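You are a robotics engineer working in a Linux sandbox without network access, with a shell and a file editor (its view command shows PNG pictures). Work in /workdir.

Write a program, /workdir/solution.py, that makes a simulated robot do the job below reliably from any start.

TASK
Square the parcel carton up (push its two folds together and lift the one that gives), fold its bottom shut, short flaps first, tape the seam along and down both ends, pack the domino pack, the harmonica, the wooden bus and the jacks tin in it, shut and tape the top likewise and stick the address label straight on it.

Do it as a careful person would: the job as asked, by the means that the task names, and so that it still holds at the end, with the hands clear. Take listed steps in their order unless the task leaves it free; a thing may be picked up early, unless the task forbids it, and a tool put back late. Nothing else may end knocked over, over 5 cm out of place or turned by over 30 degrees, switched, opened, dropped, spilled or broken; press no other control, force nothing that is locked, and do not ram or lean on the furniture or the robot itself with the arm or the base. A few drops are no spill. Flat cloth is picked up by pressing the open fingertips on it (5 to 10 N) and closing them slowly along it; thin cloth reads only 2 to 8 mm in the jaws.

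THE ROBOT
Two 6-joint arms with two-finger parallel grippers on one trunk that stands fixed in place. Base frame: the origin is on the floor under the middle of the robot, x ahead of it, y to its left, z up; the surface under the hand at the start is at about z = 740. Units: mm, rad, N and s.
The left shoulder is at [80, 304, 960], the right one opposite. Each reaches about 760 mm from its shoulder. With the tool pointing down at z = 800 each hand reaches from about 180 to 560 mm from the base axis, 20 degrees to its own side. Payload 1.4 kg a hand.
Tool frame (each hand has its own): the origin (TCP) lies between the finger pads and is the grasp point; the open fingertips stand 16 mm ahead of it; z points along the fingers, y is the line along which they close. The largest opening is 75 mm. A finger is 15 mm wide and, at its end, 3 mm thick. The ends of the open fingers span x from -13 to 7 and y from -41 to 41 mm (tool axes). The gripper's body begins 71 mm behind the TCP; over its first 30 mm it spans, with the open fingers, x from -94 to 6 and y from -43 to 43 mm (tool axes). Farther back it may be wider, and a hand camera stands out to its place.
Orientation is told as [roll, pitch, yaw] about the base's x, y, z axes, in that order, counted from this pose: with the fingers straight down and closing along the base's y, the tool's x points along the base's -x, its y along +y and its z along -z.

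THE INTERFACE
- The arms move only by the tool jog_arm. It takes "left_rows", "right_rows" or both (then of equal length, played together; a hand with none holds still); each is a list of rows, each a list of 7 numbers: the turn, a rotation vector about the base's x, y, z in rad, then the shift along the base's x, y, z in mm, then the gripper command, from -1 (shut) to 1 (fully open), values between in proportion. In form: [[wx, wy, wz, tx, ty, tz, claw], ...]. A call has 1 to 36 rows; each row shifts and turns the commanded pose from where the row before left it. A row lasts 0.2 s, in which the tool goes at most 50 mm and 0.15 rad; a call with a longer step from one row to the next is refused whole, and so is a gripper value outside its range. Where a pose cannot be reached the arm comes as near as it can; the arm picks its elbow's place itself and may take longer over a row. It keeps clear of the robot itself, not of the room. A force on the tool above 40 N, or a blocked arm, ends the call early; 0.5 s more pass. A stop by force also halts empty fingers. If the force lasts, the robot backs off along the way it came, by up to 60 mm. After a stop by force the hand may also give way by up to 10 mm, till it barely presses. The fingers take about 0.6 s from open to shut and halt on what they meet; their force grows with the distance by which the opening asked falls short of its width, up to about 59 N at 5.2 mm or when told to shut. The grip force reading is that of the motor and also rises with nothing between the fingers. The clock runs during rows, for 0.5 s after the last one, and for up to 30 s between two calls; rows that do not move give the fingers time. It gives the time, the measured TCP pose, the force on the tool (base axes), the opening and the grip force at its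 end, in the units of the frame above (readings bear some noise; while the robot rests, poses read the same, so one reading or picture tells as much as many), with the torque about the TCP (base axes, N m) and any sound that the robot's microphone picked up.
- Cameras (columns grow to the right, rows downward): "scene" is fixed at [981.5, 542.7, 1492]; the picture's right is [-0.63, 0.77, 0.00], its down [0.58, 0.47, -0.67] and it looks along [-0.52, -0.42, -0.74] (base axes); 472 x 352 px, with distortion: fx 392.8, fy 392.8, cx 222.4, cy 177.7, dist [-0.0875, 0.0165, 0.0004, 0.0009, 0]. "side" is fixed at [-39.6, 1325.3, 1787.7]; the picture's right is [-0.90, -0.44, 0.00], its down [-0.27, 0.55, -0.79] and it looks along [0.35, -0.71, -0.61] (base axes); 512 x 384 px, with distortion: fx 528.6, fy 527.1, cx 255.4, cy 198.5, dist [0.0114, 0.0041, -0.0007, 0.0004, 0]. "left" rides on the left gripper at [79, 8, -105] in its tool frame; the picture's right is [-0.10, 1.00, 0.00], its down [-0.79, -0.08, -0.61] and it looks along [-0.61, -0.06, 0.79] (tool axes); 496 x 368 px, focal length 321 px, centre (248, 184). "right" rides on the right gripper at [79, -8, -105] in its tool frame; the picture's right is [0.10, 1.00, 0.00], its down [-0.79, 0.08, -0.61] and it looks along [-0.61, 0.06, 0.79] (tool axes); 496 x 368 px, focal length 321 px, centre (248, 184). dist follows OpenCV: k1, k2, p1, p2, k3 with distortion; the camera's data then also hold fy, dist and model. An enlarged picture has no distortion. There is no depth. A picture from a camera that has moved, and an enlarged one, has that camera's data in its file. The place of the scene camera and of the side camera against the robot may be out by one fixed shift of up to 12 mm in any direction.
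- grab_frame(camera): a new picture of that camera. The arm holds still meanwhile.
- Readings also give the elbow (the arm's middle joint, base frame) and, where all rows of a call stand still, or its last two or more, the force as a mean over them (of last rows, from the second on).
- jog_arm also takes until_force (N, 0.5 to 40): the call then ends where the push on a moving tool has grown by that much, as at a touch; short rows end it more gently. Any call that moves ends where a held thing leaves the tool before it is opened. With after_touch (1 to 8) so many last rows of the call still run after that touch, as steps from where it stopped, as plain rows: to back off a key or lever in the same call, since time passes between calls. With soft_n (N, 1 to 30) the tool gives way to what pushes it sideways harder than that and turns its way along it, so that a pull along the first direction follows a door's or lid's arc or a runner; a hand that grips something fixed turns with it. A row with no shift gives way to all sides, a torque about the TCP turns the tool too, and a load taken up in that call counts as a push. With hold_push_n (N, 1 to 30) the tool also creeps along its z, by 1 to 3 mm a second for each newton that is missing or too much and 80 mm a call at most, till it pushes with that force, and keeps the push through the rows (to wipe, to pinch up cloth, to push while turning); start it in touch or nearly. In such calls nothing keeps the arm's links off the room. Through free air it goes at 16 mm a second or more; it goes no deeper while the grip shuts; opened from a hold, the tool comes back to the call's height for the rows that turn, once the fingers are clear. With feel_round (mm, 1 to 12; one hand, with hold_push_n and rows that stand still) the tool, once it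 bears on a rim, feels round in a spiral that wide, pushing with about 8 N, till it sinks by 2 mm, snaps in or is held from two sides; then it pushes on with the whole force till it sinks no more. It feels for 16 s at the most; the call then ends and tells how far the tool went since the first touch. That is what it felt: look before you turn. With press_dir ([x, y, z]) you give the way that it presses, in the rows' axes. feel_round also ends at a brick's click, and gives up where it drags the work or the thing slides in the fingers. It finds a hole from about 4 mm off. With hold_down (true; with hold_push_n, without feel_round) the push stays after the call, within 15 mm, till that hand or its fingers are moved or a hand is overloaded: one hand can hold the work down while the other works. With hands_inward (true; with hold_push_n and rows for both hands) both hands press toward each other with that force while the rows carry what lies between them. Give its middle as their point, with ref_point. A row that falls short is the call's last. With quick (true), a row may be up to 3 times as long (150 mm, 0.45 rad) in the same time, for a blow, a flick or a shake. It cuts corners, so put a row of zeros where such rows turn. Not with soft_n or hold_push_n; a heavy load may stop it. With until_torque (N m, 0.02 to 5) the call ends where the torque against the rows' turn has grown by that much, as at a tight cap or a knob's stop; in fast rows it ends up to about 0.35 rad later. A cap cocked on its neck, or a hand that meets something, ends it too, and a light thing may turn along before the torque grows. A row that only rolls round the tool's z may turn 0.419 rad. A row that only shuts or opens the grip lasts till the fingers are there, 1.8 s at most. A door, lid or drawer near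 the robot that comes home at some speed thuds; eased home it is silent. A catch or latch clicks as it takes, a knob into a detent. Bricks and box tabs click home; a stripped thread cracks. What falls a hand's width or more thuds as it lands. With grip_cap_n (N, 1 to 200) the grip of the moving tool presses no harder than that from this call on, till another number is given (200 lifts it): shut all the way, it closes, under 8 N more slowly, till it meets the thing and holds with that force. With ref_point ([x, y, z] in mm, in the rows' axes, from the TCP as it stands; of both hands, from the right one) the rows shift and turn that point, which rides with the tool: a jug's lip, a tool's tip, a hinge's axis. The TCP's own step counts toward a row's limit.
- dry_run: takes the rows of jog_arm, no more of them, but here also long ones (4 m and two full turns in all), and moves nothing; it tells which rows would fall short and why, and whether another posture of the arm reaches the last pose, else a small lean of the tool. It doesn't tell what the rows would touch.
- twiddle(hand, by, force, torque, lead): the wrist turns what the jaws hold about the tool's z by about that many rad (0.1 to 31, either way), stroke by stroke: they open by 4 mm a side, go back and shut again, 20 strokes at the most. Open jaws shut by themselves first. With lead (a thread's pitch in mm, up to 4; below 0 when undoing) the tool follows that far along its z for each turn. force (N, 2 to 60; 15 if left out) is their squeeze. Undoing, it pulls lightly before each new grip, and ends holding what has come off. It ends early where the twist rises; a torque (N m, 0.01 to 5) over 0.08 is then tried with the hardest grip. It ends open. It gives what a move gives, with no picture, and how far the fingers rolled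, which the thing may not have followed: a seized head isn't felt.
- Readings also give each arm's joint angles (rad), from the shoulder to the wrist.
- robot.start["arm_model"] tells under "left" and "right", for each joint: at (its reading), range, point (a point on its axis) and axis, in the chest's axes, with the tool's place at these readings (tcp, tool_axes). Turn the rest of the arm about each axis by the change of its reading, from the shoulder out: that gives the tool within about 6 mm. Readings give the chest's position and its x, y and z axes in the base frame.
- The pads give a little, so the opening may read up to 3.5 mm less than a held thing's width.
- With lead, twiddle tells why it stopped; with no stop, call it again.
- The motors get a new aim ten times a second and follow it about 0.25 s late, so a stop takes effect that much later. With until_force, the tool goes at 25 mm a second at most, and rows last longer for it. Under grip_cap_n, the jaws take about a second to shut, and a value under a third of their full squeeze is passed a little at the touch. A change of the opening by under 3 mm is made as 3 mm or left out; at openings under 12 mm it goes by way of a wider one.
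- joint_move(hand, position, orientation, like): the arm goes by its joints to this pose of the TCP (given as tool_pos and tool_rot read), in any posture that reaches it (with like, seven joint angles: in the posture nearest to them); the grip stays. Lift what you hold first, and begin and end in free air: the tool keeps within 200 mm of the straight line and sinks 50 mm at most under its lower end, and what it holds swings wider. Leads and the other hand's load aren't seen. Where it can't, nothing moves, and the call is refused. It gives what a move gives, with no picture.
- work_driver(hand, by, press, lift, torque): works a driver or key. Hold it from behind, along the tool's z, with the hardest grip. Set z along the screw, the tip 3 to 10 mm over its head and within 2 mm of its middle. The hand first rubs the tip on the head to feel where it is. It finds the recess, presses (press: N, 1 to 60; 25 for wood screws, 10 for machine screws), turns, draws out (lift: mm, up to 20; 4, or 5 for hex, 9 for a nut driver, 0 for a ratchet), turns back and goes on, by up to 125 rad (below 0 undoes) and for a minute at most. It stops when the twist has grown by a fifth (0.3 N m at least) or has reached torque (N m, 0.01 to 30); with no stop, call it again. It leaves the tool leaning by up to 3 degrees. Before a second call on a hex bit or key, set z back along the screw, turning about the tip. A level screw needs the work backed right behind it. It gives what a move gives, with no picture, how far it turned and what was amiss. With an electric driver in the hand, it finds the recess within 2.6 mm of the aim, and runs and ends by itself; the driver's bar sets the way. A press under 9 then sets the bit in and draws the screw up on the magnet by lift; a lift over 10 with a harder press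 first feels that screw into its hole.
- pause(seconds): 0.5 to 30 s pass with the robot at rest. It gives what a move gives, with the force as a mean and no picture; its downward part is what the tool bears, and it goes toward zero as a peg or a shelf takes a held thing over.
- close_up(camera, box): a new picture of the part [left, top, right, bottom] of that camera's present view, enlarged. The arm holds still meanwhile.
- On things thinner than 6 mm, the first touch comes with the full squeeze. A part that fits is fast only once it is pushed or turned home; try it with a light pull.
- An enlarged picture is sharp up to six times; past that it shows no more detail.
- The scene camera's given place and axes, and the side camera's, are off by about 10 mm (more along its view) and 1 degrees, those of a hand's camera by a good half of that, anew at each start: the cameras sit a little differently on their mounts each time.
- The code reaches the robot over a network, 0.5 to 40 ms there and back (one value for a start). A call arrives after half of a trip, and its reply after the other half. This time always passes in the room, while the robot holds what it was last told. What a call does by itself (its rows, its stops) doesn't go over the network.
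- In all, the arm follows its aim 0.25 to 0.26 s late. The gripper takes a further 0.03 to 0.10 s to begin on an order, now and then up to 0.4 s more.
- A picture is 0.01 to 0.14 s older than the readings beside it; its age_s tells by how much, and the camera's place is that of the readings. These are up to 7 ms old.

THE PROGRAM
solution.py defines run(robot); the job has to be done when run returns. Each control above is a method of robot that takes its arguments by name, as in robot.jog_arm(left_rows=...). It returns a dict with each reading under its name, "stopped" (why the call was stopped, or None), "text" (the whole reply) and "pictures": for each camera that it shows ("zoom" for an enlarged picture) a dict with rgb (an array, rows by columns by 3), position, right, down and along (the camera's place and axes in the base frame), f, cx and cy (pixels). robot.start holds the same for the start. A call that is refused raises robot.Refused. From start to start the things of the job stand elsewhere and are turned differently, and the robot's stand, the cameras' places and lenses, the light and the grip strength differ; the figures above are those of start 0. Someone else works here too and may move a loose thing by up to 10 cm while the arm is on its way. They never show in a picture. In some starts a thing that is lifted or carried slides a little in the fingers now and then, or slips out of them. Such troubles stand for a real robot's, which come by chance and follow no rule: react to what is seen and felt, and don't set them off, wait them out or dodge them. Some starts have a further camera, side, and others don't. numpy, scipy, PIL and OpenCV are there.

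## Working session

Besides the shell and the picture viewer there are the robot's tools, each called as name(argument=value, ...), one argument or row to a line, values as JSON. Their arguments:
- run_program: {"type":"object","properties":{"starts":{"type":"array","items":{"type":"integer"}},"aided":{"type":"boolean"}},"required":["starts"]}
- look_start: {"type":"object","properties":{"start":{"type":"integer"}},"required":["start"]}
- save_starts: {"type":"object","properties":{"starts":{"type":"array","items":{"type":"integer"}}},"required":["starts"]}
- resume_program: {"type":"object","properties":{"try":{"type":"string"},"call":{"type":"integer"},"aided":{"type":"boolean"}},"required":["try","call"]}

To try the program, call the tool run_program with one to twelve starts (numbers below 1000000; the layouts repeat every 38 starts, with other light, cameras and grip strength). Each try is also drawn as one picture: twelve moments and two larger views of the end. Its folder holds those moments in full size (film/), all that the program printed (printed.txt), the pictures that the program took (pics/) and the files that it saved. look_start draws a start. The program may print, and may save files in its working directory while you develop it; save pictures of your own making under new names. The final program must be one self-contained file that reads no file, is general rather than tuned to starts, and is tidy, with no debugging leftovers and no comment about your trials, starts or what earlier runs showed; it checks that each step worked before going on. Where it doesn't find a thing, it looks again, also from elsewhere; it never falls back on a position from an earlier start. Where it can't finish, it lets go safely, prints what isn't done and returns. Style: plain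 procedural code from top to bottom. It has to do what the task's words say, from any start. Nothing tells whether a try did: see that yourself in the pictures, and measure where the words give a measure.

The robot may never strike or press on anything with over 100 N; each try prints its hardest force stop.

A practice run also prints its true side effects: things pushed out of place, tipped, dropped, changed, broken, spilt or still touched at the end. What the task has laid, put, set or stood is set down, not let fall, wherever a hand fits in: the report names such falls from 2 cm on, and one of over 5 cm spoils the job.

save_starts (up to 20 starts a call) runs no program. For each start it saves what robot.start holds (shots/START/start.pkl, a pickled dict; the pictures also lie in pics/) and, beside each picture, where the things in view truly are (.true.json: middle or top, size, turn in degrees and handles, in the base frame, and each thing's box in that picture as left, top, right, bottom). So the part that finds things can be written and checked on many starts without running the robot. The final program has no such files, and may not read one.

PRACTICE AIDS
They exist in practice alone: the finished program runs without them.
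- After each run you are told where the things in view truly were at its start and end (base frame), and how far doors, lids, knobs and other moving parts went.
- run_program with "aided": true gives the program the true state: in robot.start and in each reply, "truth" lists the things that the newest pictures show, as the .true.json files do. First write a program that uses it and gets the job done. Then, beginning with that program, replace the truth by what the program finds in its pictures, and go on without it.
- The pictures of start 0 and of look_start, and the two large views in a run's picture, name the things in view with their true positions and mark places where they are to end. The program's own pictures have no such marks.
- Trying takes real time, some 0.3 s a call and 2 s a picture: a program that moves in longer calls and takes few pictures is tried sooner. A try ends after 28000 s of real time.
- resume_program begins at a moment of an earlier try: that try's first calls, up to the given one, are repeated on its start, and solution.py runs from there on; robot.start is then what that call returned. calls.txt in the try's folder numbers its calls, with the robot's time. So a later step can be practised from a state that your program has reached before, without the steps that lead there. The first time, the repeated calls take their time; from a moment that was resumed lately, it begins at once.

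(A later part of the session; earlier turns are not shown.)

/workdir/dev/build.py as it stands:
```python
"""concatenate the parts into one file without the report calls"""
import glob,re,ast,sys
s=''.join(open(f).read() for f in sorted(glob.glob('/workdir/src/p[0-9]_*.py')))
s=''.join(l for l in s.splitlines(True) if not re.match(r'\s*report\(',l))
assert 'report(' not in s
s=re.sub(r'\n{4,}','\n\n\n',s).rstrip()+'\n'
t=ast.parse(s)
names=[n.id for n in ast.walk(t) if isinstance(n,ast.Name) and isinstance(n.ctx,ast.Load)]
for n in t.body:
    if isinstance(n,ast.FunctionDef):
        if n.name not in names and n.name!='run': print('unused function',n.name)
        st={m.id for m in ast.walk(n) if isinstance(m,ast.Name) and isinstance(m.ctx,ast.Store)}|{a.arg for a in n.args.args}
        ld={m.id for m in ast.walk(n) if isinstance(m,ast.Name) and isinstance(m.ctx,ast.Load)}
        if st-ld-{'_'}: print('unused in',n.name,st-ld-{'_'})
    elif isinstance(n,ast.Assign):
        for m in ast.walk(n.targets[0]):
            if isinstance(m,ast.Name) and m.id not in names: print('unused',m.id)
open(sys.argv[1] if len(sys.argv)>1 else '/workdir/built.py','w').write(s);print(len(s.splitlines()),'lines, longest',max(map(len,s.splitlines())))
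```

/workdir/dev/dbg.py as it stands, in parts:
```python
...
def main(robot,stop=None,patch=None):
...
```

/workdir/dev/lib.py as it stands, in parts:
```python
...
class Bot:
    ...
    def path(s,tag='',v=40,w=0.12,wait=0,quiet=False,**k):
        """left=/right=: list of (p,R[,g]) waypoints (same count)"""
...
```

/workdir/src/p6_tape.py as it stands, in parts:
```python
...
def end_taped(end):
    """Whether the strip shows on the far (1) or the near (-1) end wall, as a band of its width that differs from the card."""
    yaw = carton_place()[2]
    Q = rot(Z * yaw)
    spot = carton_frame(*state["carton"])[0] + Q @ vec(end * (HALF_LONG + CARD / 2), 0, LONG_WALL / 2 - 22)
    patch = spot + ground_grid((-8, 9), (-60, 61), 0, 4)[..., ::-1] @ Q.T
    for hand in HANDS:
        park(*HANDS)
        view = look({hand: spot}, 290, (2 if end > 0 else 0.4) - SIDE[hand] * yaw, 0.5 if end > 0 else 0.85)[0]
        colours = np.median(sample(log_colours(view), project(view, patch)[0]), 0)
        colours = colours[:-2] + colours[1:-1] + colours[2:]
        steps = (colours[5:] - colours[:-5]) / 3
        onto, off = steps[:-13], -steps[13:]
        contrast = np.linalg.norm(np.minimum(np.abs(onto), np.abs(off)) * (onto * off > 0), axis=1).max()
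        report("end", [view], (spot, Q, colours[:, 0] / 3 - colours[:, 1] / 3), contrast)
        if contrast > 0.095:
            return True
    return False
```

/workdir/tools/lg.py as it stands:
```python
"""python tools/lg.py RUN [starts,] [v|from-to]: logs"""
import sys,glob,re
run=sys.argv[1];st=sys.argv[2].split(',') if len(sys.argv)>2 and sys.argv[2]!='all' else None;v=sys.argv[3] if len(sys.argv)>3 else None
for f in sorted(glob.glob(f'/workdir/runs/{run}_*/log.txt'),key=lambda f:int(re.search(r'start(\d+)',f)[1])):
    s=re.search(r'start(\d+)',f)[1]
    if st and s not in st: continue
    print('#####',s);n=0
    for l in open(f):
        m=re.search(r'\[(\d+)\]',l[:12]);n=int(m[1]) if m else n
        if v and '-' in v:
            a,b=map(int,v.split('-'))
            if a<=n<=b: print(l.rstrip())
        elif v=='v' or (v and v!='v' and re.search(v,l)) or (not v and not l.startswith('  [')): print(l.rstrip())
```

```bash
cd /workdir; sed -i 's/if contrast > 0.095:/if contrast > 0.085:/' src/p6_tape.py; cat > solution.py <<'E'
import sys;sys.path.insert(0,'/workdir/dev'); import dbg, warnings
warnings.simplefilter('ignore')
def run(robot): dbg.main(robot)
E
ls runs | tail -5
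```

```text
112_start143
112_start144
112_start145
112_start146
112_start147
```

resume_program(
  try="112_start145",
  call=147,
  aided=true,
)

```text
start 145: the program ran to its end; ended at 1353 s after 302 calls; force stops 0; side effects: none; picture: runs/113_start145/film.png
truly, at the start (base frame, mm): parcel carton middle [428.0, 157.0, 751.0], turned -90.0 degrees; domino pack middle [302.0, 474.0, 763.0], turned 74.0 degrees; parcel carton inside top [389.0, 157.0, 827.0], turned -90.0 degrees; harmonica middle [239.0, 315.0, 759.0], turned 60.0 degrees; wooden bus middle [387.0, -363.0, 764.0], turned -111.0 degrees; jacks tin middle [433.0, 495.0, 763.0], turned 92.0 degrees; address label middle [473.0, 390.0, 824.0], turned -90.0 degrees; red tape gun middle [389.0, -221.0, 778.0], turned 2.0 degrees; label feeder middle [506.0, 390.0, 786.0], turned -90.0 degrees; teal painting shirt middle [381.0, 679.0, 772.0], its own corners (two of the hem, then the upper outer ends) [[296.0, 665.0, 742.0], [373.0, 683.0, 741.0], [429.0, 581.0, 741.0], [324.0, 753.0, 741.0]], the middle of its top edge [471.0, 652.0, 742.0], 20% lying open; parcel carton left bottom flap middle [349.0, 192.0, 757.0], turned to 0.0 degrees (shut 90.0, open 0.0); parcel carton left wall middle [429.0, 192.0, 757.0], turned to 2.0 degrees (shut 90.0, open 0.0); parcel carton front bottom flap middle [345.0, 157.0, 751.0], turned to 0.0 degrees (shut 90.0, open 0.0); parcel carton right bottom flap middle [348.0, -28.0, 753.0], turned to -0.0 degrees (shut 90.0, open 0.0); parcel carton left top flap middle [509.0, 191.0, 757.0], turned to 0.0 degrees (shut 90.0, open 0.0); parcel carton right wall middle [427.0, -28.0, 753.0], turned to 2.0 degrees (shut 90.0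, open 0.0)
truly, at the end (base frame, mm): parcel carton middle [411.0, 17.0, 796.0], turned 21.0 degrees; domino pack middle [440.0, -55.0, 770.0], turned 20.0 degrees; parcel carton inside top [438.0, -55.0, 757.0], turned 21.0 degrees; harmonica middle [462.0, -95.0, 766.0], turned 21.0 degrees; wooden bus middle [425.0, -13.0, 767.0], turned -158.0 degrees; jacks tin middle [448.0, -55.0, 798.0], turned 44.0 degrees; address label middle [436.0, -26.0, 844.0], turned -70.0 degrees; label feeder middle [506.0, 390.0, 786.0], turned -90.0 degrees; red tape gun middle [390.0, -215.0, 778.0], turned 1.0 degrees; parcel carton left top flap middle [372.0, -79.0, 836.0], turned to 93.2 degrees (shut 90.0, open 0.0); parcel carton back top flap middle [458.0, -89.0, 842.0], turned to 90.3 degrees (shut 90.0, open 0.0); parcel carton left wall middle [337.0, -94.0, 796.0], turned to 87.4 degrees (shut 90.0, open 0.0); parcel carton back wall middle [472.0, -124.0, 796.0], turned to 92.6 degrees (shut 90.0, open 0.0); teal painting shirt middle [381.0, 679.0, 772.0], its own corners (two of the hem, then the upper outer ends) [[296.0, 665.0, 742.0], [373.0, 683.0, 741.0], [429.0, 581.0, 741.0], [324.0, 753.0, 741.0]], the middle of its top edge [471.0, 652.0, 742.0], 20% lying open; packing board middle [405.0, 80.0, 744.0], turned -90.0 degrees; parcel carton left bottom flap middle [372.0, -79.0, 754.0], turned to 89.7 degrees (shut 90.0, open 0.0)
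truly, parts that move: parcel carton left bottom flap turns from 90 (shut) to 0 (open) degrees: 0 at the start, -0.9 to 154.6 on the way, 89.7 at the end; parcel carton left wall turns from 90 (shut) to 0 (open) degrees: 2 at the start, 2 to 130.6 on the way, 87.4 at the end; parcel carton front bottom flap turns from 90 (shut) to 0 (open) degrees: 0 at the start, -0.5 to 90.4 on the way, 90 at the end; parcel carton right bottom flap turns from 90 (shut) to 0 (open) degrees: -0 at the start, -0.1 to 155.5 on the way, 89.9 at the end; parcel carton left top flap turns from 90 (shut) to 0 (open) degrees: 0 at the start, 0 to 155.9 on the way, 93.2 at the end; parcel carton right wall turns from 90 (shut) to 0 (open) degrees: 2 at the start, 2 to 130.6 on the way, 87.4 at the end; parcel carton front top flap turns from 90 (shut) to 0 (open) degrees: 0 at the start, 0 to 90.4 on the way, 90.4 at the end; parcel carton back wall turns from 90 (shut) to 0 (open) degrees: 178 at the start, 49.4 to 178 on the way, 92.6 at the end
[447] The label lies 2 degrees off the seam's line.
```

```bash
cd /workdir; python3 tools/lg.py 113 145 'end q'; python3 dev/build.py /workdir/solution.py; wc solution.py; cp solution.py old/solution_run114.py
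```

```text
##### 145
[198] end q0.27 0 7 8 9 11 27 46 50 52 55 45 14 7 7 7
[201] end q0.49 0 0 1 8 52 65 64 64 65 65 22 1 1 1 1
[399] end q0.29 0 0 0 10 33 40 42 46 46 48 18 -2 -2 -2 -3
[404] end q0.42 0 -1 -1 -3 20 55 53 50 51 54 26 0 -1 0 0
2235 lines, longest 135
  2235  13946 105706 solution.py
```

run_program(
  starts=[148,149,152,153,154,155,156,157,158,159,160,161],
)

```text
start 148: the program ran to its end; ended at 1554 s after 540 calls; force stops 0; side effects: none; picture: runs/114_start148/film.png
truly, at the start (base frame, mm): parcel carton middle [515.0, 4.0, 751.0], turned -90.0 degrees; domino pack middle [377.0, 316.0, 763.0], turned -138.0 degrees; parcel carton inside top [476.0, 4.0, 827.0], turned -90.0 degrees; harmonica middle [385.0, 179.0, 759.0], turned -77.0 degrees; wooden bus middle [547.0, -499.0, 764.0], turned 2.0 degrees; jacks tin middle [474.0, 209.0, 763.0], turned -80.0 degrees; address label middle [582.0, 239.0, 824.0], turned -90.0 degrees; parcel carton back bottom flap middle [432.0, -146.0, 760.0], turned to 0.0 degrees (shut 90.0, open 0.0); teal painting shirt middle [481.0, 529.0, 772.0], its own corners (two of the hem, then the upper outer ends) [[396.0, 515.0, 742.0], [473.0, 533.0, 741.0], [529.0, 431.0, 741.0], [424.0, 603.0, 741.0]], the middle of its top edge [571.0, 502.0, 742.0], 20% lying open; parcel carton right bottom flap middle [436.0, -181.0, 753.0], turned to -0.0 degrees (shut 90.0, open 0.0); parcel carton front bottom flap middle [431.0, 4.0, 751.0], turned to 0.0 degrees (shut 90.0, open 0.0); parcel carton left bottom flap middle [435.0, 39.0, 757.0], turned to 0.0 degrees (shut 90.0, open 0.0); parcel carton back wall middle [516.0, -146.0, 760.0], turned to 178.0 degrees (shut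 90.0, open 0.0); packing board middle [516.0, -71.0, 744.0], turned -90.0 degrees; parcel carton right wall middle [516.0, -181.0, 753.0], turned to 2.0 degrees (shut 90.0, open 0.0); parcel carton left wall middle [515.0, 39.0, 757.0], turned to 2.0 degrees (shut 90.0, open 0.0)
truly, at the end (base frame, mm): parcel carton middle [438.0, -31.0, 796.0], turned 19.0 degrees; domino pack middle [469.0, -101.0, 770.0], turned -161.0 degrees; parcel carton inside top [463.0, -103.0, 757.0], turned 19.0 degrees; harmonica middle [487.0, -143.0, 766.0], turned -161.0 degrees; wooden bus middle [451.0, -55.0, 767.0], turned 20.0 degrees; jacks tin middle [474.0, -97.0, 798.0], turned -144.0 degrees; address label middle [460.0, -77.0, 844.0], turned -71.0 degrees; red tape gun middle [500.0, -369.0, 778.0], turned 2.0 degrees; parcel carton left top flap middle [395.0, -124.0, 837.0], turned to 91.8 degrees (shut 90.0, open 0.0); teal painting shirt middle [481.0, 529.0, 772.0], its own corners (two of the hem, then the upper outer ends) [[396.0, 515.0, 742.0], [473.0, 533.0, 741.0], [529.0, 431.0, 741.0], [424.0, 603.0, 741.0]], the middle of its top edge [571.0, 502.0, 742.0], 20% lying open; parcel carton left wall middle [360.0, -138.0, 796.0], turned to 87.4 degrees (shut 90.0, open 0.0); parcel carton back top flap middle [481.0, -138.0, 842.0], turned to 90.3 degrees (shut 90.0, open 0.0); parcel carton back wall middle [493.0, -174.0, 796.0], turned to 92.6 degrees (shut 90.0, open 0.0); parcel carton front top flap middle [450.0, -67.0, 842.0], turned to 90.3 degrees (shut 90.0, open 0.0); parcel carton left bottom flap middle [395.0, -124.0, 754.0], turned to 89.7 degrees (shut 90.0, open 0.0); label feeder middle [616.0, 239.0, 786.0], turned -90.0 degrees
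truly, parts that move: parcel carton back bottom flap turns from 90 (shut) to 0 (open) degrees: 0 at the start, -5.1 to 90.4 on the way, 90 at the end; parcel carton right bottom flap turns from 90 (shut) to 0 (open) degrees: -0 at the start, -0.7 to 155.1 on the way, 89.7 at the end; parcel carton front bottom flap turns from 90 (shut) to 0 (open) degrees: 0 at the start, -0.5 to 90.4 on the way, 90 at the end; parcel carton left bottom flap turns from 90 (shut) to 0 (open) degrees: 0 at the start, -0.2 to 156.2 on the way, 89.7 at the end; parcel carton back wall turns from 90 (shut) to 0 (open) degrees: 178 at the start, 50 to 178 on the way, 92.6 at the end; parcel carton right wall turns from 90 (shut) to 0 (open) degrees: 2 at the start, 2 to 130 on the way, 87.4 at the end; parcel carton left wall turns from 90 (shut) to 0 (open) degrees: 2 at the start, 2 to 130 on the way, 87.4 at the end; parcel carton back top flap turns from 90 (shut) to 0 (open) degrees: 0 at the start, -0.5 to 90.4 on the way, 90.3 at the end
Could not pack the harmonica: stopped in row 4 (left hand): the held thing left the tool; the commanded pose is now the measured one
The harmonica has slipped from the fingers.
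Could not pack the harmonica: stopped in row 4 (left hand): the held thing left the tool; the commanded pose is now the measured one
The harmonica has slipped from the fingers.
Could not pack the domino pack: stopped in row 4 (left hand): the held thing left the tool; the commanded pose is now the measured one
The domino pack has slipped from the fingers.
The label lies 1 degrees off the seam's line.
The parcel is packed, taped and labelled.

start 149: the program ran to its end; ended at 1465 s after 489 calls; force stops 0; side effects: none; picture: runs/114_start149/film.png
truly, at the start (base frame, mm): parcel carton middle [362.0, -23.0, 751.0], turned -75.0 degrees; domino pack middle [301.0, 336.0, 763.0], turned 87.0 degrees; parcel carton inside top [324.0, -34.0, 827.0], turned -75.0 degrees; harmonica middle [379.0, 138.0, 759.0], turned -174.0 degrees; wooden bus middle [547.0, -515.0, 764.0], turned 158.0 degrees; jacks tin middle [361.0, 234.0, 763.0], turned -179.0 degrees; address label middle [461.0, 232.0, 824.0], turned -88.0 degrees; parcel carton left bottom flap middle [275.0, -11.0, 757.0], turned to 0.0 degrees (shut 90.0, open 0.0); parcel carton front bottom flap middle [281.0, -45.0, 751.0], turned to 0.0 degrees (shut 90.0, open 0.0); parcel carton left wall middle [352.0, 11.0, 757.0], turned to 2.0 degrees (shut 90.0, open 0.0); parcel carton back bottom flap middle [321.0, -190.0, 760.0], turned to 0.0 degrees (shut 90.0, open 0.0); packing board middle [403.0, -80.0, 744.0], turned -88.0 degrees; parcel carton back wall middle [401.0, -168.0, 760.0], turned to 178.0 degrees (shut 90.0, open 0.0); parcel carton left top flap middle [429.0, 32.0, 757.0], turned to 0.0 degrees (shut 90.0, open 0.0); parcel carton front top flap middle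 [443.0, -1.0, 751.0], turned to 0.0 degrees (shut 90.0, open 0.0); teal painting shirt middle [381.0, 529.0, 772.0], its own corners (two of the hem, then the upper outer ends) [[296.0, 515.0, 742.0], [373.0, 533.0, 741.0], [429.0, 431.0, 741.0], [324.0, 603.0, 741.0]], the middle of its top edge [471.0, 502.0, 742.0], 20% lying open
truly, at the end (base frame, mm): parcel carton middle [430.0, -35.0, 796.0], turned 19.0 degrees; domino pack middle [458.0, -111.0, 770.0], turned 23.0 degrees; parcel carton inside top [455.0, -108.0, 757.0], turned 19.0 degrees; harmonica middle [474.0, -150.0, 766.0], turned -161.0 degrees; wooden bus middle [445.0, -68.0, 767.0], turned -158.0 degrees; jacks tin middle [460.0, -110.0, 798.0], turned -28.0 degrees; address label middle [449.0, -71.0, 844.0], turned -71.0 degrees; red tape gun middle [412.0, -390.0, 778.0], turned 3.0 degrees; teal painting shirt middle [381.0, 529.0, 772.0], its own corners (two of the hem, then the upper outer ends) [[296.0, 515.0, 742.0], [373.0, 533.0, 741.0], [429.0, 431.0, 741.0], [324.0, 603.0, 741.0]], the middle of its top edge [471.0, 502.0, 742.0], 20% lying open; parcel carton left top flap middle [388.0, -129.0, 836.0], turned to 93.2 degrees (shut 90.0, open 0.0); label feeder middle [494.0, 233.0, 786.0], turned -88.0 degrees; parcel carton back top flap middle [474.0, -143.0, 842.0], turned to 90.3 degrees (shut 90.0, open 0.0); parcel carton left wall middle [353.0, -143.0, 796.0], turned to 87.4 degrees (shut 90.0, open 0.0); parcel carton back wall middle [486.0, -179.0, 796.0], turned to 92.6 degrees (shut 90.0, open 0.0); parcel carton front top flap middle [443.0, -72.0, 842.0], turned to 90.4 degrees (shut 90.0, open 0.0); parcel carton left bottom flap middle [388.0, -129.0, 754.0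], turned to 89.7 degrees (shut 90.0, open 0.0)
truly, parts that move: parcel carton left bottom flap turns from 90 (shut) to 0 (open) degrees: 0 at the start, -0.2 to 156.6 on the way, 89.7 at the end; parcel carton front bottom flap turns from 90 (shut) to 0 (open) degrees: 0 at the start, -0.5 to 90.4 on the way, 90 at the end; parcel carton left wall turns from 90 (shut) to 0 (open) degrees: 2 at the start, 2 to 130.5 on the way, 87.4 at the end; parcel carton back bottom flap turns from 90 (shut) to 0 (open) degrees: 0 at the start, -5 to 90.4 on the way, 90 at the end; parcel carton back wall turns from 90 (shut) to 0 (open) degrees: 178 at the start, 49.5 to 178 on the way, 92.6 at the end; parcel carton left top flap turns from 90 (shut) to 0 (open) degrees: 0 at the start, 0 to 156 on the way, 93.2 at the end; parcel carton front top flap turns from 90 (shut) to 0 (open) degrees: 0 at the start, -0.3 to 90.4 on the way, 90.4 at the end; parcel carton back top flap turns from 90 (shut) to 0 (open) degrees: 0 at the start, -0.5 to 90.4 on the way, 90.3 at the end
The label lies 0 degrees off the seam's line.
The parcel is packed, taped and labelled.

start 152: the program ran to its end; ended at 1364 s after 456 calls; force stops 0; side effects: none; picture: runs/114_start152/film.png
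truly, at the start (base frame, mm): parcel carton middle [517.0, 148.0, 751.0], turned -89.0 degrees; domino pack middle [355.0, 418.0, 763.0], turned 24.0 degrees; parcel carton inside top [477.0, 148.0, 827.0], turned -89.0 degrees; harmonica middle [328.0, 251.0, 757.0], turned 107.0 degrees; wooden bus middle [631.0, -331.0, 764.0], turned 180.0 degrees; jacks tin middle [474.0, 353.0, 763.0], turned -79.0 degrees; address label middle [582.0, 384.0, 824.0], turned -89.0 degrees; parcel carton back bottom flap middle [435.0, -3.0, 760.0], turned to 0.0 degrees (shut 90.0, open 0.0); parcel carton right bottom flap middle [439.0, -38.0, 753.0], turned to -0.0 degrees (shut 90.0, open 0.0); parcel carton left bottom flap middle [437.0, 182.0, 757.0], turned to 0.0 degrees (shut 90.0, open 0.0); parcel carton front bottom flap middle [433.0, 147.0, 751.0], turned to 0.0 degrees (shut 90.0, open 0.0); parcel carton back wall middle [519.0, -2.0, 760.0], turned to 178.0 degrees (shut 90.0, open 0.0); packing board middle [518.0, 73.0, 744.0], turned -89.0 degrees; parcel carton left wall middle [517.0, 183.0, 757.0], turned to 2.0 degrees (shut 90.0, open 0.0); red tape gun middle [505.0, -228.0, 778.0], turned 3.0 degrees; parcel carton back top flap middle [603.0, -1.0, 760.0], turned to 0.0 degrees (shut 90.0, open 0.0)
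truly, at the end (base frame, mm): parcel carton middle [438.0, 10.0, 796.0], turned 18.0 degrees; domino pack middle [472.0, -67.0, 770.0], turned 21.0 degrees; harmonica middle [486.0, -105.0, 766.0], turned 19.0 degrees; jacks tin middle [485.0, -72.0, 798.0], turned -150.0 degrees; address label middle [466.0, -37.0, 844.0], turned -72.0 degrees; parcel carton left top flap middle [394.0, -84.0, 836.0], turned to 93.9 degrees (shut 90.0, open 0.0); red tape gun middle [508.0, -221.0, 778.0], turned 1.0 degrees; parcel carton back top flap middle [480.0, -98.0, 842.0], turned to 90.3 degrees (shut 90.0, open 0.0); parcel carton left wall middle [359.0, -97.0, 796.0], turned to 87.4 degrees (shut 90.0, open 0.0); parcel carton back wall middle [492.0, -134.0, 796.0], turned to 92.6 degrees (shut 90.0, open 0.0); label feeder middle [615.0, 385.0, 786.0], turned -89.0 degrees; parcel carton left bottom flap middle [394.0, -84.0, 754.0], turned to 89.7 degrees (shut 90.0, open 0.0); parcel carton front top flap middle [450.0, -26.0, 842.0], turned to 90.4 degrees (shut 90.0, open 0.0); teal painting shirt middle [481.0, 679.0, 772.0], its own corners (two of the hem, then the upper outer ends) [[396.0, 665.0, 742.0], [473.0, 683.0, 741.0], [529.0, 581.0, 741.0], [424.0, 753.0, 741.0]], the middle of its top edge [571.0, 652.0, 742.0], 20% lying open; parcel carton back bottom flap middle [480.0, -98.0, 751.0], turned to 90.0 degrees (shut 90.0, open 0.0)
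truly, parts that move: parcel carton back bottom flap turns from 90 (shut) to 0 (open) degrees: 0 at the start, -6.3 to 90.4 on the way, 90 at the end; parcel carton right bottom flap turns from 90 (shut) to 0 (open) degrees: -0 at the start, -0 to 156.7 on the way, 89.8 at the end; parcel carton left bottom flap turns from 90 (shut) to 0 (open) degrees: 0 at the start, -0.3 to 155.3 on the way, 89.7 at the end; parcel carton front bottom flap turns from 90 (shut) to 0 (open) degrees: 0 at the start, -0.7 to 90.4 on the way, 90 at the end; parcel carton back wall turns from 90 (shut) to 0 (open) degrees: 178 at the start, 49.1 to 178 on the way, 92.6 at the end; parcel carton left wall turns from 90 (shut) to 0 (open) degrees: 2 at the start, 2 to 130.9 on the way, 87.4 at the end; parcel carton back top flap turns from 90 (shut) to 0 (open) degrees: 0 at the start, -2.4 to 90.4 on the way, 90.3 at the end; parcel carton left top flap turns from 90 (shut) to 0 (open) degrees: 0 at the start, 0 to 156.9 on the way, 93.9 at the end
The label lies 0 degrees off the seam's line.
The parcel is packed, taped and labelled.

start 153: the program ran to its end; ended at 1452 s after 488 calls; force stops 0; side effects: none; picture: runs/114_start153/film.png
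truly, at the start (base frame, mm): parcel carton middle [412.0, 153.0, 751.0], turned -90.0 degrees; domino pack middle [276.0, 484.0, 763.0], turned -69.0 degrees; parcel carton inside top [372.0, 153.0, 827.0], turned -90.0 degrees; harmonica middle [267.0, 301.0, 759.0], turned 162.0 degrees; wooden bus middle [389.0, -360.0, 764.0], turned -149.0 degrees; jacks tin middle [372.0, 358.0, 763.0], turned -80.0 degrees; address label middle [480.0, 388.0, 824.0], turned -90.0 degrees; parcel carton back bottom flap middle [328.0, 3.0, 760.0], turned to 0.0 degrees (shut 90.0, open 0.0); parcel carton right bottom flap middle [332.0, -32.0, 753.0], turned to -0.0 degrees (shut 90.0, open 0.0); parcel carton back wall middle [412.0, 3.0, 760.0], turned to 178.0 degrees (shut 90.0, open 0.0); parcel carton front bottom flap middle [328.0, 153.0, 751.0], turned to 0.0 degrees (shut 90.0, open 0.0); parcel carton right wall middle [412.0, -32.0, 753.0], turned to 2.0 degrees (shut 90.0, open 0.0); packing board middle [412.0, 78.0, 744.0], turned -90.0 degrees; parcel carton left bottom flap middle [332.0, 188.0, 757.0], turned to 0.0 degrees (shut 90.0, open 0.0); parcel carton left wall middle [412.0, 188.0, 757.0], turned to 2.0 degrees (shut 90.0, open 0.0); parcel carton back top flap middle [496.0, 3.0, 760.0], turned to 0.0 degrees (shut 90.0, open 0.0)
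truly, at the end (base frame, mm): parcel carton middle [420.0, 14.0, 796.0], turned 21.0 degrees; parcel carton inside top [448.0, -57.0, 757.0], turned 21.0 degrees; wooden bus middle [434.0, -19.0, 767.0], turned -160.0 degrees; jacks tin middle [459.0, -58.0, 798.0], turned 176.0 degrees; address label middle [444.0, -31.0, 844.0], turned -69.0 degrees; label feeder middle [513.0, 388.0, 786.0], turned -90.0 degrees; red tape gun middle [395.0, -220.0, 778.0], turned 1.0 degrees; parcel carton left top flap middle [382.0, -82.0, 837.0], turned to 92.1 degrees (shut 90.0, open 0.0); parcel carton back top flap middle [468.0, -91.0, 842.0], turned to 90.3 degrees (shut 90.0, open 0.0); parcel carton left wall middle [347.0, -97.0, 796.0], turned to 87.5 degrees (shut 90.0, open 0.0); parcel carton back wall middle [482.0, -127.0, 796.0], turned to 92.5 degrees (shut 90.0, open 0.0); teal painting shirt middle [381.0, 679.0, 772.0], its own corners (two of the hem, then the upper outer ends) [[296.0, 665.0, 742.0], [373.0, 683.0, 741.0], [429.0, 581.0, 741.0], [324.0, 753.0, 741.0]], the middle of its top edge [471.0, 652.0, 742.0], 20% lying open; parcel carton left bottom flap middle [382.0, -82.0, 754.0], turned to 89.7 degrees (shut 90.0, open 0.0); parcel carton front top flap middle [434.0, -22.0, 842.0], turned to 90.3 degrees (shut 90.0, open 0.0); packing board middle [412.0, 78.0, 744.0], turned -90.0 degrees; parcel carton back bottom flap middle [468.0, -91.0, 751.0], turned to 90.0 degrees (shut 90.0, open 0.0)
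truly, parts that move: parcel carton back bottom flap turns from 90 (shut) to 0 (open) degrees: 0 at the start, -5 to 90.4 on the way, 90 at the end; parcel carton right bottom flap turns from 90 (shut) to 0 (open) degrees: -0 at the start, -0 to 155.1 on the way, 89.7 at the end; parcel carton back wall turns from 90 (shut) to 0 (open) degrees: 178 at the start, 49.9 to 178 on the way, 92.5 at the end; parcel carton front bottom flap turns from 90 (shut) to 0 (open) degrees: 0 at the start, -0.6 to 90.4 on the way, 90 at the end; parcel carton right wall turns from 90 (shut) to 0 (open) degrees: 2 at the start, 2 to 130.1 on the way, 87.5 at the end; parcel carton left bottom flap turns from 90 (shut) to 0 (open) degrees: 0 at the start, -0.5 to 153.4 on the way, 89.7 at the end; parcel carton left wall turns from 90 (shut) to 0 (open) degrees: 2 at the start, 2 to 130.1 on the way, 87.5 at the end; parcel carton back top flap turns from 90 (shut) to 0 (open) degrees: 0 at the start, -1.2 to 90.4 on the way, 90.3 at the end
Could not raise the fold: the fold has not stayed up
The label lies 1 degrees off the seam's line.
The parcel is packed, taped and labelled.

start 154: the program ran to its end; ended at 1342 s after 451 calls; force stops 0; side effects: none; picture: runs/114_start154/film.png
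truly, at the start (base frame, mm): parcel carton middle [419.0, 5.0, 751.0], turned -89.0 degrees; domino pack middle [262.0, 297.0, 763.0], turned -21.0 degrees; parcel carton inside top [380.0, 4.0, 827.0], turned -89.0 degrees; harmonica middle [245.0, 158.0, 759.0], turned -58.0 degrees; wooden bus middle [367.0, -495.0, 764.0], turned 146.0 degrees; jacks tin middle [364.0, 254.0, 763.0], turned 39.0 degrees; address label middle [485.0, 241.0, 824.0], turned -89.0 degrees; parcel carton back bottom flap middle [337.0, -146.0, 760.0], turned to 0.0 degrees (shut 90.0, open 0.0); parcel carton front bottom flap middle [336.0, 4.0, 751.0], turned to 0.0 degrees (shut 90.0, open 0.0); parcel carton left bottom flap middle [339.0, 39.0, 757.0], turned to 0.0 degrees (shut 90.0, open 0.0); parcel carton right bottom flap middle [342.0, -181.0, 753.0], turned to -0.0 degrees (shut 90.0, open 0.0); teal painting shirt middle [381.0, 529.0, 772.0], its own corners (two of the hem, then the upper outer ends) [[296.0, 515.0, 742.0], [373.0, 533.0, 741.0], [429.0, 431.0, 741.0], [324.0, 603.0, 741.0]], the middle of its top edge [471.0, 502.0, 742.0], 20% lying open; parcel carton back wall middle [421.0, -145.0, 760.0], turned to 178.0 degrees (shut 90.0, open 0.0); packing board middle [420.0, -70.0, 744.0], turned -89.0 degrees; parcel carton left wall middle [419.0, 40.0, 757.0], turned to 2.0 degrees (shut 90.0, open 0.0); parcel carton right wall middle [422.0, -180.0, 753.0], turned to 2.0 degrees (shut 90.0, open 0.0)
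truly, at the end (base frame, mm): parcel carton middle [439.0, -35.0, 796.0], turned 18.0 degrees; parcel carton inside top [463.0, -108.0, 757.0], turned 18.0 degrees; harmonica middle [484.0, -149.0, 766.0], turned 19.0 degrees; wooden bus middle [453.0, -61.0, 767.0], turned -159.0 degrees; address label middle [466.0, -83.0, 844.0], turned -72.0 degrees; red tape gun middle [412.0, -372.0, 778.0], turned 2.0 degrees; teal painting shirt middle [381.0, 529.0, 772.0], its own corners (two of the hem, then the upper outer ends) [[296.0, 515.0, 742.0], [373.0, 533.0, 741.0], [429.0, 431.0, 741.0], [324.0, 603.0, 741.0]], the middle of its top edge [471.0, 502.0, 742.0], 20% lying open; parcel carton left top flap middle [395.0, -128.0, 837.0], turned to 92.4 degrees (shut 90.0, open 0.0); parcel carton back top flap middle [481.0, -143.0, 842.0], turned to 90.3 degrees (shut 90.0, open 0.0); label feeder middle [518.0, 241.0, 786.0], turned -89.0 degrees; parcel carton left wall middle [359.0, -141.0, 796.0], turned to 87.5 degrees (shut 90.0, open 0.0); parcel carton back wall middle [492.0, -179.0, 796.0], turned to 92.5 degrees (shut 90.0, open 0.0); parcel carton front top flap middle [451.0, -71.0, 842.0], turned to 90.4 degrees (shut 90.0, open 0.0); parcel carton left bottom flap middle [395.0, -128.0, 754.0], turned to 89.7 degrees (shut 90.0, open 0.0); parcel carton back bottom flap middle [481.0, -143.0, 751.0], turned to 90.0 degrees (shut 90.0, open 0.0); parcel carton right top flap middle [537.0, -86.0, 836.0], turned to 92.7 degrees (shut 90.0, open 0.0)
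truly, parts that move: parcel carton back bottom flap turns from 90 (shut) to 0 (open) degrees: 0 at the start, -4.8 to 90.4 on the way, 90 at the end; parcel carton front bottom flap turns from 90 (shut) to 0 (open) degrees: 0 at the start, -0.6 to 90.4 on the way, 90 at the end; parcel carton left bottom flap turns from 90 (shut) to 0 (open) degrees: 0 at the start, -1.9 to 154.9 on the way, 89.7 at the end; parcel carton right bottom flap turns from 90 (shut) to 0 (open) degrees: -0 at the start, -0.1 to 154.2 on the way, 89.7 at the end; parcel carton back wall turns from 90 (shut) to 0 (open) degrees: 178 at the start, 47.5 to 178 on the way, 92.5 at the end; parcel carton left wall turns from 90 (shut) to 0 (open) degrees: 2 at the start, 2 to 132.5 on the way, 87.5 at the end; parcel carton right wall turns from 90 (shut) to 0 (open) degrees: 2 at the start, 2 to 132.5 on the way, 87.5 at the end; parcel carton back top flap turns from 90 (shut) to 0 (open) degrees: 0 at the start, -1.4 to 90.4 on the way, 90.3 at the end
The label lies 1 degrees off the seam's line.
The parcel is packed, taped and labelled.

start 155: the program ran to its end; ended at 1395 s after 470 calls; force stops 0; side effects: none; picture: runs/114_start155/film.png
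truly, at the start (base frame, mm): parcel carton middle [507.0, 69.0, 751.0], turned -90.0 degrees; domino pack middle [392.0, 302.0, 763.0], turned 100.0 degrees; parcel carton inside top [467.0, 69.0, 827.0], turned -90.0 degrees; harmonica middle [346.0, 144.0, 759.0], turned 88.0 degrees; wooden bus middle [552.0, -423.0, 764.0], turned 152.0 degrees; jacks tin middle [472.0, 321.0, 763.0], turned 72.0 degrees; address label middle [577.0, 303.0, 824.0], turned -90.0 degrees; parcel carton back bottom flap middle [422.0, -80.0, 760.0], turned to 0.0 degrees (shut 90.0, open 0.0); parcel carton right bottom flap middle [425.0, -115.0, 753.0], turned to -0.0 degrees (shut 90.0, open 0.0); parcel carton front bottom flap middle [423.0, 70.0, 751.0], turned to 0.0 degrees (shut 90.0, open 0.0); parcel carton left bottom flap middle [427.0, 105.0, 757.0], turned to 0.0 degrees (shut 90.0, open 0.0); parcel carton back wall middle [505.0, -81.0, 760.0], turned to 178.0 degrees (shut 90.0, open 0.0); packing board middle [506.0, -6.0, 744.0], turned -90.0 degrees; teal painting shirt middle [481.0, 579.0, 772.0], its own corners (two of the hem, then the upper outer ends) [[396.0, 565.0, 742.0], [473.0, 583.0, 741.0], [529.0, 481.0, 741.0], [424.0, 653.0, 741.0]], the middle of its top edge [571.0, 552.0, 742.0], 20% lying open; parcel carton left wall middle [507.0, 104.0, 757.0], turned to 2.0 degrees (shut 90.0, open 0.0); parcel carton back top flap middle [589.0, -82.0, 760.0], turned to 0.0 degrees (shut 90.0, open 0.0)
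truly, at the end (base frame, mm): parcel carton middle [417.0, -35.0, 796.0], turned 18.0 degrees; domino pack middle [451.0, -108.0, 770.0], turned 20.0 degrees; parcel carton inside top [441.0, -108.0, 757.0], turned 18.0 degrees; harmonica middle [460.0, -152.0, 766.0], turned 17.0 degrees; wooden bus middle [429.0, -65.0, 767.0], turned -157.0 degrees; jacks tin middle [448.0, -105.0, 798.0], turned -22.0 degrees; address label middle [440.0, -80.0, 844.0], turned -74.0 degrees; parcel carton left top flap middle [373.0, -128.0, 836.0], turned to 93.2 degrees (shut 90.0, open 0.0); red tape gun middle [490.0, -305.0, 778.0], turned -1.0 degrees; parcel carton back top flap middle [458.0, -143.0, 842.0], turned to 90.3 degrees (shut 90.0, open 0.0); parcel carton left wall middle [337.0, -141.0, 796.0], turned to 87.6 degrees (shut 90.0, open 0.0); parcel carton back wall middle [470.0, -179.0, 796.0], turned to 92.4 degrees (shut 90.0, open 0.0); teal painting shirt middle [481.0, 579.0, 772.0], its own corners (two of the hem, then the upper outer ends) [[396.0, 565.0, 742.0], [473.0, 583.0, 741.0], [529.0, 481.0, 741.0], [424.0, 653.0, 741.0]], the middle of its top edge [571.0, 552.0, 742.0], 20% lying open; parcel carton front top flap middle [429.0, -71.0, 842.0], turned to 90.4 degrees (shut 90.0, open 0.0); label feeder middle [610.0, 303.0, 786.0], turned -90.0 degrees; parcel carton left bottom flap middle [373.0, -128.0, 754.0], turned to 89.7 degrees (shut 90.0, open 0.0)
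truly, parts that move: parcel carton back bottom flap turns from 90 (shut) to 0 (open) degrees: 0 at the start, -5 to 90.4 on the way, 90 at the end; parcel carton right bottom flap turns from 90 (shut) to 0 (open) degrees: -0 at the start, -0.7 to 155.9 on the way, 89.9 at the end; parcel carton front bottom flap turns from 90 (shut) to 0 (open) degrees: 0 at the start, -0.7 to 90.4 on the way, 90 at the end; parcel carton left bottom flap turns from 90 (shut) to 0 (open) degrees: 0 at the start, 0 to 156.7 on the way, 89.7 at the end; parcel carton back wall turns from 90 (shut) to 0 (open) degrees: 178 at the start, 50.1 to 178 on the way, 92.4 at the end; parcel carton left wall turns from 90 (shut) to 0 (open) degrees: 2 at the start, 2 to 129.9 on the way, 87.6 at the end; parcel carton back top flap turns from 90 (shut) to 0 (open) degrees: 0 at the start, -1.3 to 90.4 on the way, 90.3 at the end; parcel carton left top flap turns from 90 (shut) to 0 (open) degrees: 0 at the start, 0 to 156.1 on the way, 93.2 at the end
The label lies 2 degrees off the seam's line.
The parcel is packed, taped and labelled.

start 156: the program ran to its end; ended at 1294 s after 433 calls; force stops 0; side effects: none; picture: runs/114_start156/film.png
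truly, at the start (base frame, mm): parcel carton middle [455.0, 105.0, 751.0], turned -90.0 degrees; domino pack middle [312.0, 396.0, 763.0], turned -157.0 degrees; parcel carton inside top [415.0, 105.0, 827.0], turned -90.0 degrees; harmonica middle [306.0, 283.0, 759.0], turned 11.0 degrees; wooden bus middle [540.0, -407.0, 764.0], turned -173.0 degrees; jacks tin middle [515.0, 456.0, 763.0], turned -170.0 degrees; address label middle [523.0, 340.0, 824.0], turned -90.0 degrees; parcel carton back bottom flap middle [371.0, -45.0, 760.0], turned to 0.0 degrees (shut 90.0, open 0.0); parcel carton front bottom flap middle [371.0, 105.0, 751.0], turned to 0.0 degrees (shut 90.0, open 0.0); parcel carton back wall middle [455.0, -45.0, 760.0], turned to 178.0 degrees (shut 90.0, open 0.0); parcel carton left bottom flap middle [375.0, 140.0, 757.0], turned to 0.0 degrees (shut 90.0, open 0.0); packing board middle [455.0, 30.0, 744.0], turned -90.0 degrees; parcel carton left wall middle [455.0, 140.0, 757.0], turned to 2.0 degrees (shut 90.0, open 0.0); teal painting shirt middle [431.0, 629.0, 772.0], its own corners (two of the hem, then the upper outer ends) [[346.0, 615.0, 742.0], [423.0, 633.0, 741.0], [479.0, 531.0, 741.0], [374.0, 703.0, 741.0]], the middle of its top edge [521.0, 602.0, 742.0], 20% lying open; parcel carton back top flap middle [539.0, -45.0, 760.0], turned to 0.0 degrees (shut 90.0, open 0.0); parcel carton front top flap middle [539.0, 105.0, 751.0], turned to 0.0 degrees (shut 90.0, open 0.0)
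truly, at the end (base frame, mm): parcel carton middle [422.0, -16.0, 796.0], turned 19.0 degrees; domino pack middle [453.0, -86.0, 770.0], turned -162.0 degrees; parcel carton inside top [448.0, -88.0, 757.0], turned 19.0 degrees; harmonica middle [469.0, -127.0, 766.0], turned 19.0 degrees; wooden bus middle [437.0, -44.0, 767.0], turned -160.0 degrees; jacks tin middle [456.0, -85.0, 798.0], turned 155.0 degrees; address label middle [447.0, -62.0, 844.0], turned -69.0 degrees; red tape gun middle [442.0, -268.0, 778.0], turned 1.0 degrees; label feeder middle [556.0, 340.0, 786.0], turned -90.0 degrees; parcel carton left top flap middle [381.0, -110.0, 836.0], turned to 93.3 degrees (shut 90.0, open 0.0); parcel carton back top flap middle [467.0, -122.0, 842.0], turned to 90.3 degrees (shut 90.0, open 0.0); parcel carton left wall middle [346.0, -124.0, 796.0], turned to 87.4 degrees (shut 90.0, open 0.0); parcel carton back wall middle [480.0, -158.0, 796.0], turned to 92.6 degrees (shut 90.0, open 0.0); teal painting shirt middle [431.0, 629.0, 772.0], its own corners (two of the hem, then the upper outer ends) [[346.0, 615.0, 742.0], [423.0, 633.0, 741.0], [479.0, 531.0, 741.0], [374.0, 703.0, 741.0]], the middle of its top edge [521.0, 602.0, 742.0], 20% lying open; parcel carton front top flap middle [435.0, -52.0, 842.0], turned to 90.4 degrees (shut 90.0, open 0.0); parcel carton left bottom flap middle [381.0, -110.0, 754.0], turned to 89.7 degrees (shut 90.0, open 0.0)
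truly, parts that move: parcel carton back bottom flap turns from 90 (shut) to 0 (open) degrees: 0 at the start, -4.7 to 90.4 on the way, 90 at the end; parcel carton front bottom flap turns from 90 (shut) to 0 (open) degrees: 0 at the start, -0.7 to 90.4 on the way, 90 at the end; parcel carton back wall turns from 90 (shut) to 0 (open) degrees: 178 at the start, 48.4 to 178 on the way, 92.6 at the end; parcel carton left bottom flap turns from 90 (shut) to 0 (open) degrees: 0 at the start, -1.1 to 155.7 on the way, 89.7 at the end; parcel carton left wall turns from 90 (shut) to 0 (open) degrees: 2 at the start, 2 to 131.6 on the way, 87.4 at the end; parcel carton back top flap turns from 90 (shut) to 0 (open) degrees: 0 at the start, -2.1 to 90.4 on the way, 90.3 at the end; parcel carton front top flap turns from 90 (shut) to 0 (open) degrees: 0 at the start, 0 to 90.4 on the way, 90.4 at the end; parcel carton left top flap turns from 90 (shut) to 0 (open) degrees: 0 at the start, 0 to 156.2 on the way, 93.3 at the end
The label lies 1 degrees off the seam's line.
The parcel is packed, taped and labelled.

start 157: the program ran to its end; ended at 1390 s after 465 calls; force stops 0; side effects: none; picture: runs/114_start157/film.png
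truly, at the start (base frame, mm): parcel carton middle [488.0, 112.0, 751.0], turned -90.0 degrees; domino pack middle [385.0, 457.0, 763.0], turned -143.0 degrees; parcel carton inside top [449.0, 112.0, 827.0], turned -90.0 degrees; harmonica middle [343.0, 212.0, 759.0], turned 91.0 degrees; wooden bus middle [558.0, -385.0, 764.0], turned -26.0 degrees; jacks tin middle [478.0, 343.0, 763.0], turned 20.0 degrees; address label middle [556.0, 347.0, 824.0], turned -90.0 degrees; parcel carton back bottom flap middle [405.0, -38.0, 760.0], turned to 0.0 degrees (shut 90.0, open 0.0); parcel carton left bottom flap middle [408.0, 147.0, 757.0], turned to 0.0 degrees (shut 90.0, open 0.0); parcel carton front bottom flap middle [404.0, 112.0, 751.0], turned to 0.0 degrees (shut 90.0, open 0.0); parcel carton back wall middle [489.0, -38.0, 760.0], turned to 178.0 degrees (shut 90.0, open 0.0); parcel carton left wall middle [488.0, 147.0, 757.0], turned to 2.0 degrees (shut 90.0, open 0.0); label feeder middle [589.0, 347.0, 786.0], turned -90.0 degrees; packing board middle [488.0, 37.0, 744.0], turned -90.0 degrees; red tape gun middle [473.0, -264.0, 778.0], turned 2.0 degrees; parcel carton left top flap middle [568.0, 147.0, 757.0], turned to 0.0 degrees (shut 90.0, open 0.0)
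truly, at the end (base frame, mm): parcel carton middle [428.0, -25.0, 796.0], turned 22.0 degrees; domino pack middle [466.0, -94.0, 770.0], turned -158.0 degrees; parcel carton inside top [457.0, -96.0, 757.0], turned 22.0 degrees; harmonica middle [480.0, -137.0, 766.0], turned 22.0 degrees; wooden bus middle [445.0, -53.0, 767.0], turned 23.0 degrees; jacks tin middle [468.0, -92.0, 798.0], turned 49.0 degrees; address label middle [451.0, -69.0, 844.0], turned -70.0 degrees; parcel carton left top flap middle [391.0, -121.0, 836.0], turned to 93.1 degrees (shut 90.0, open 0.0); red tape gun middle [476.0, -260.0, 778.0], turned 1.0 degrees; parcel carton left wall middle [356.0, -137.0, 796.0], turned to 87.5 degrees (shut 90.0, open 0.0); parcel carton back top flap middle [477.0, -129.0, 842.0], turned to 90.3 degrees (shut 90.0, open 0.0); parcel carton back wall middle [491.0, -165.0, 796.0], turned to 92.5 degrees (shut 90.0, open 0.0); label feeder middle [589.0, 347.0, 786.0], turned -90.0 degrees; parcel carton front top flap middle [442.0, -60.0, 842.0], turned to 90.4 degrees (shut 90.0, open 0.0); parcel carton left bottom flap middle [391.0, -121.0, 754.0], turned to 89.7 degrees (shut 90.0, open 0.0); teal painting shirt middle [481.0, 629.0, 772.0], its own corners (two of the hem, then the upper outer ends) [[396.0, 615.0, 742.0], [473.0, 633.0, 741.0], [529.0, 531.0, 741.0], [424.0, 703.0, 741.0]], the middle of its top edge [571.0, 602.0, 742.0], 20% lying open
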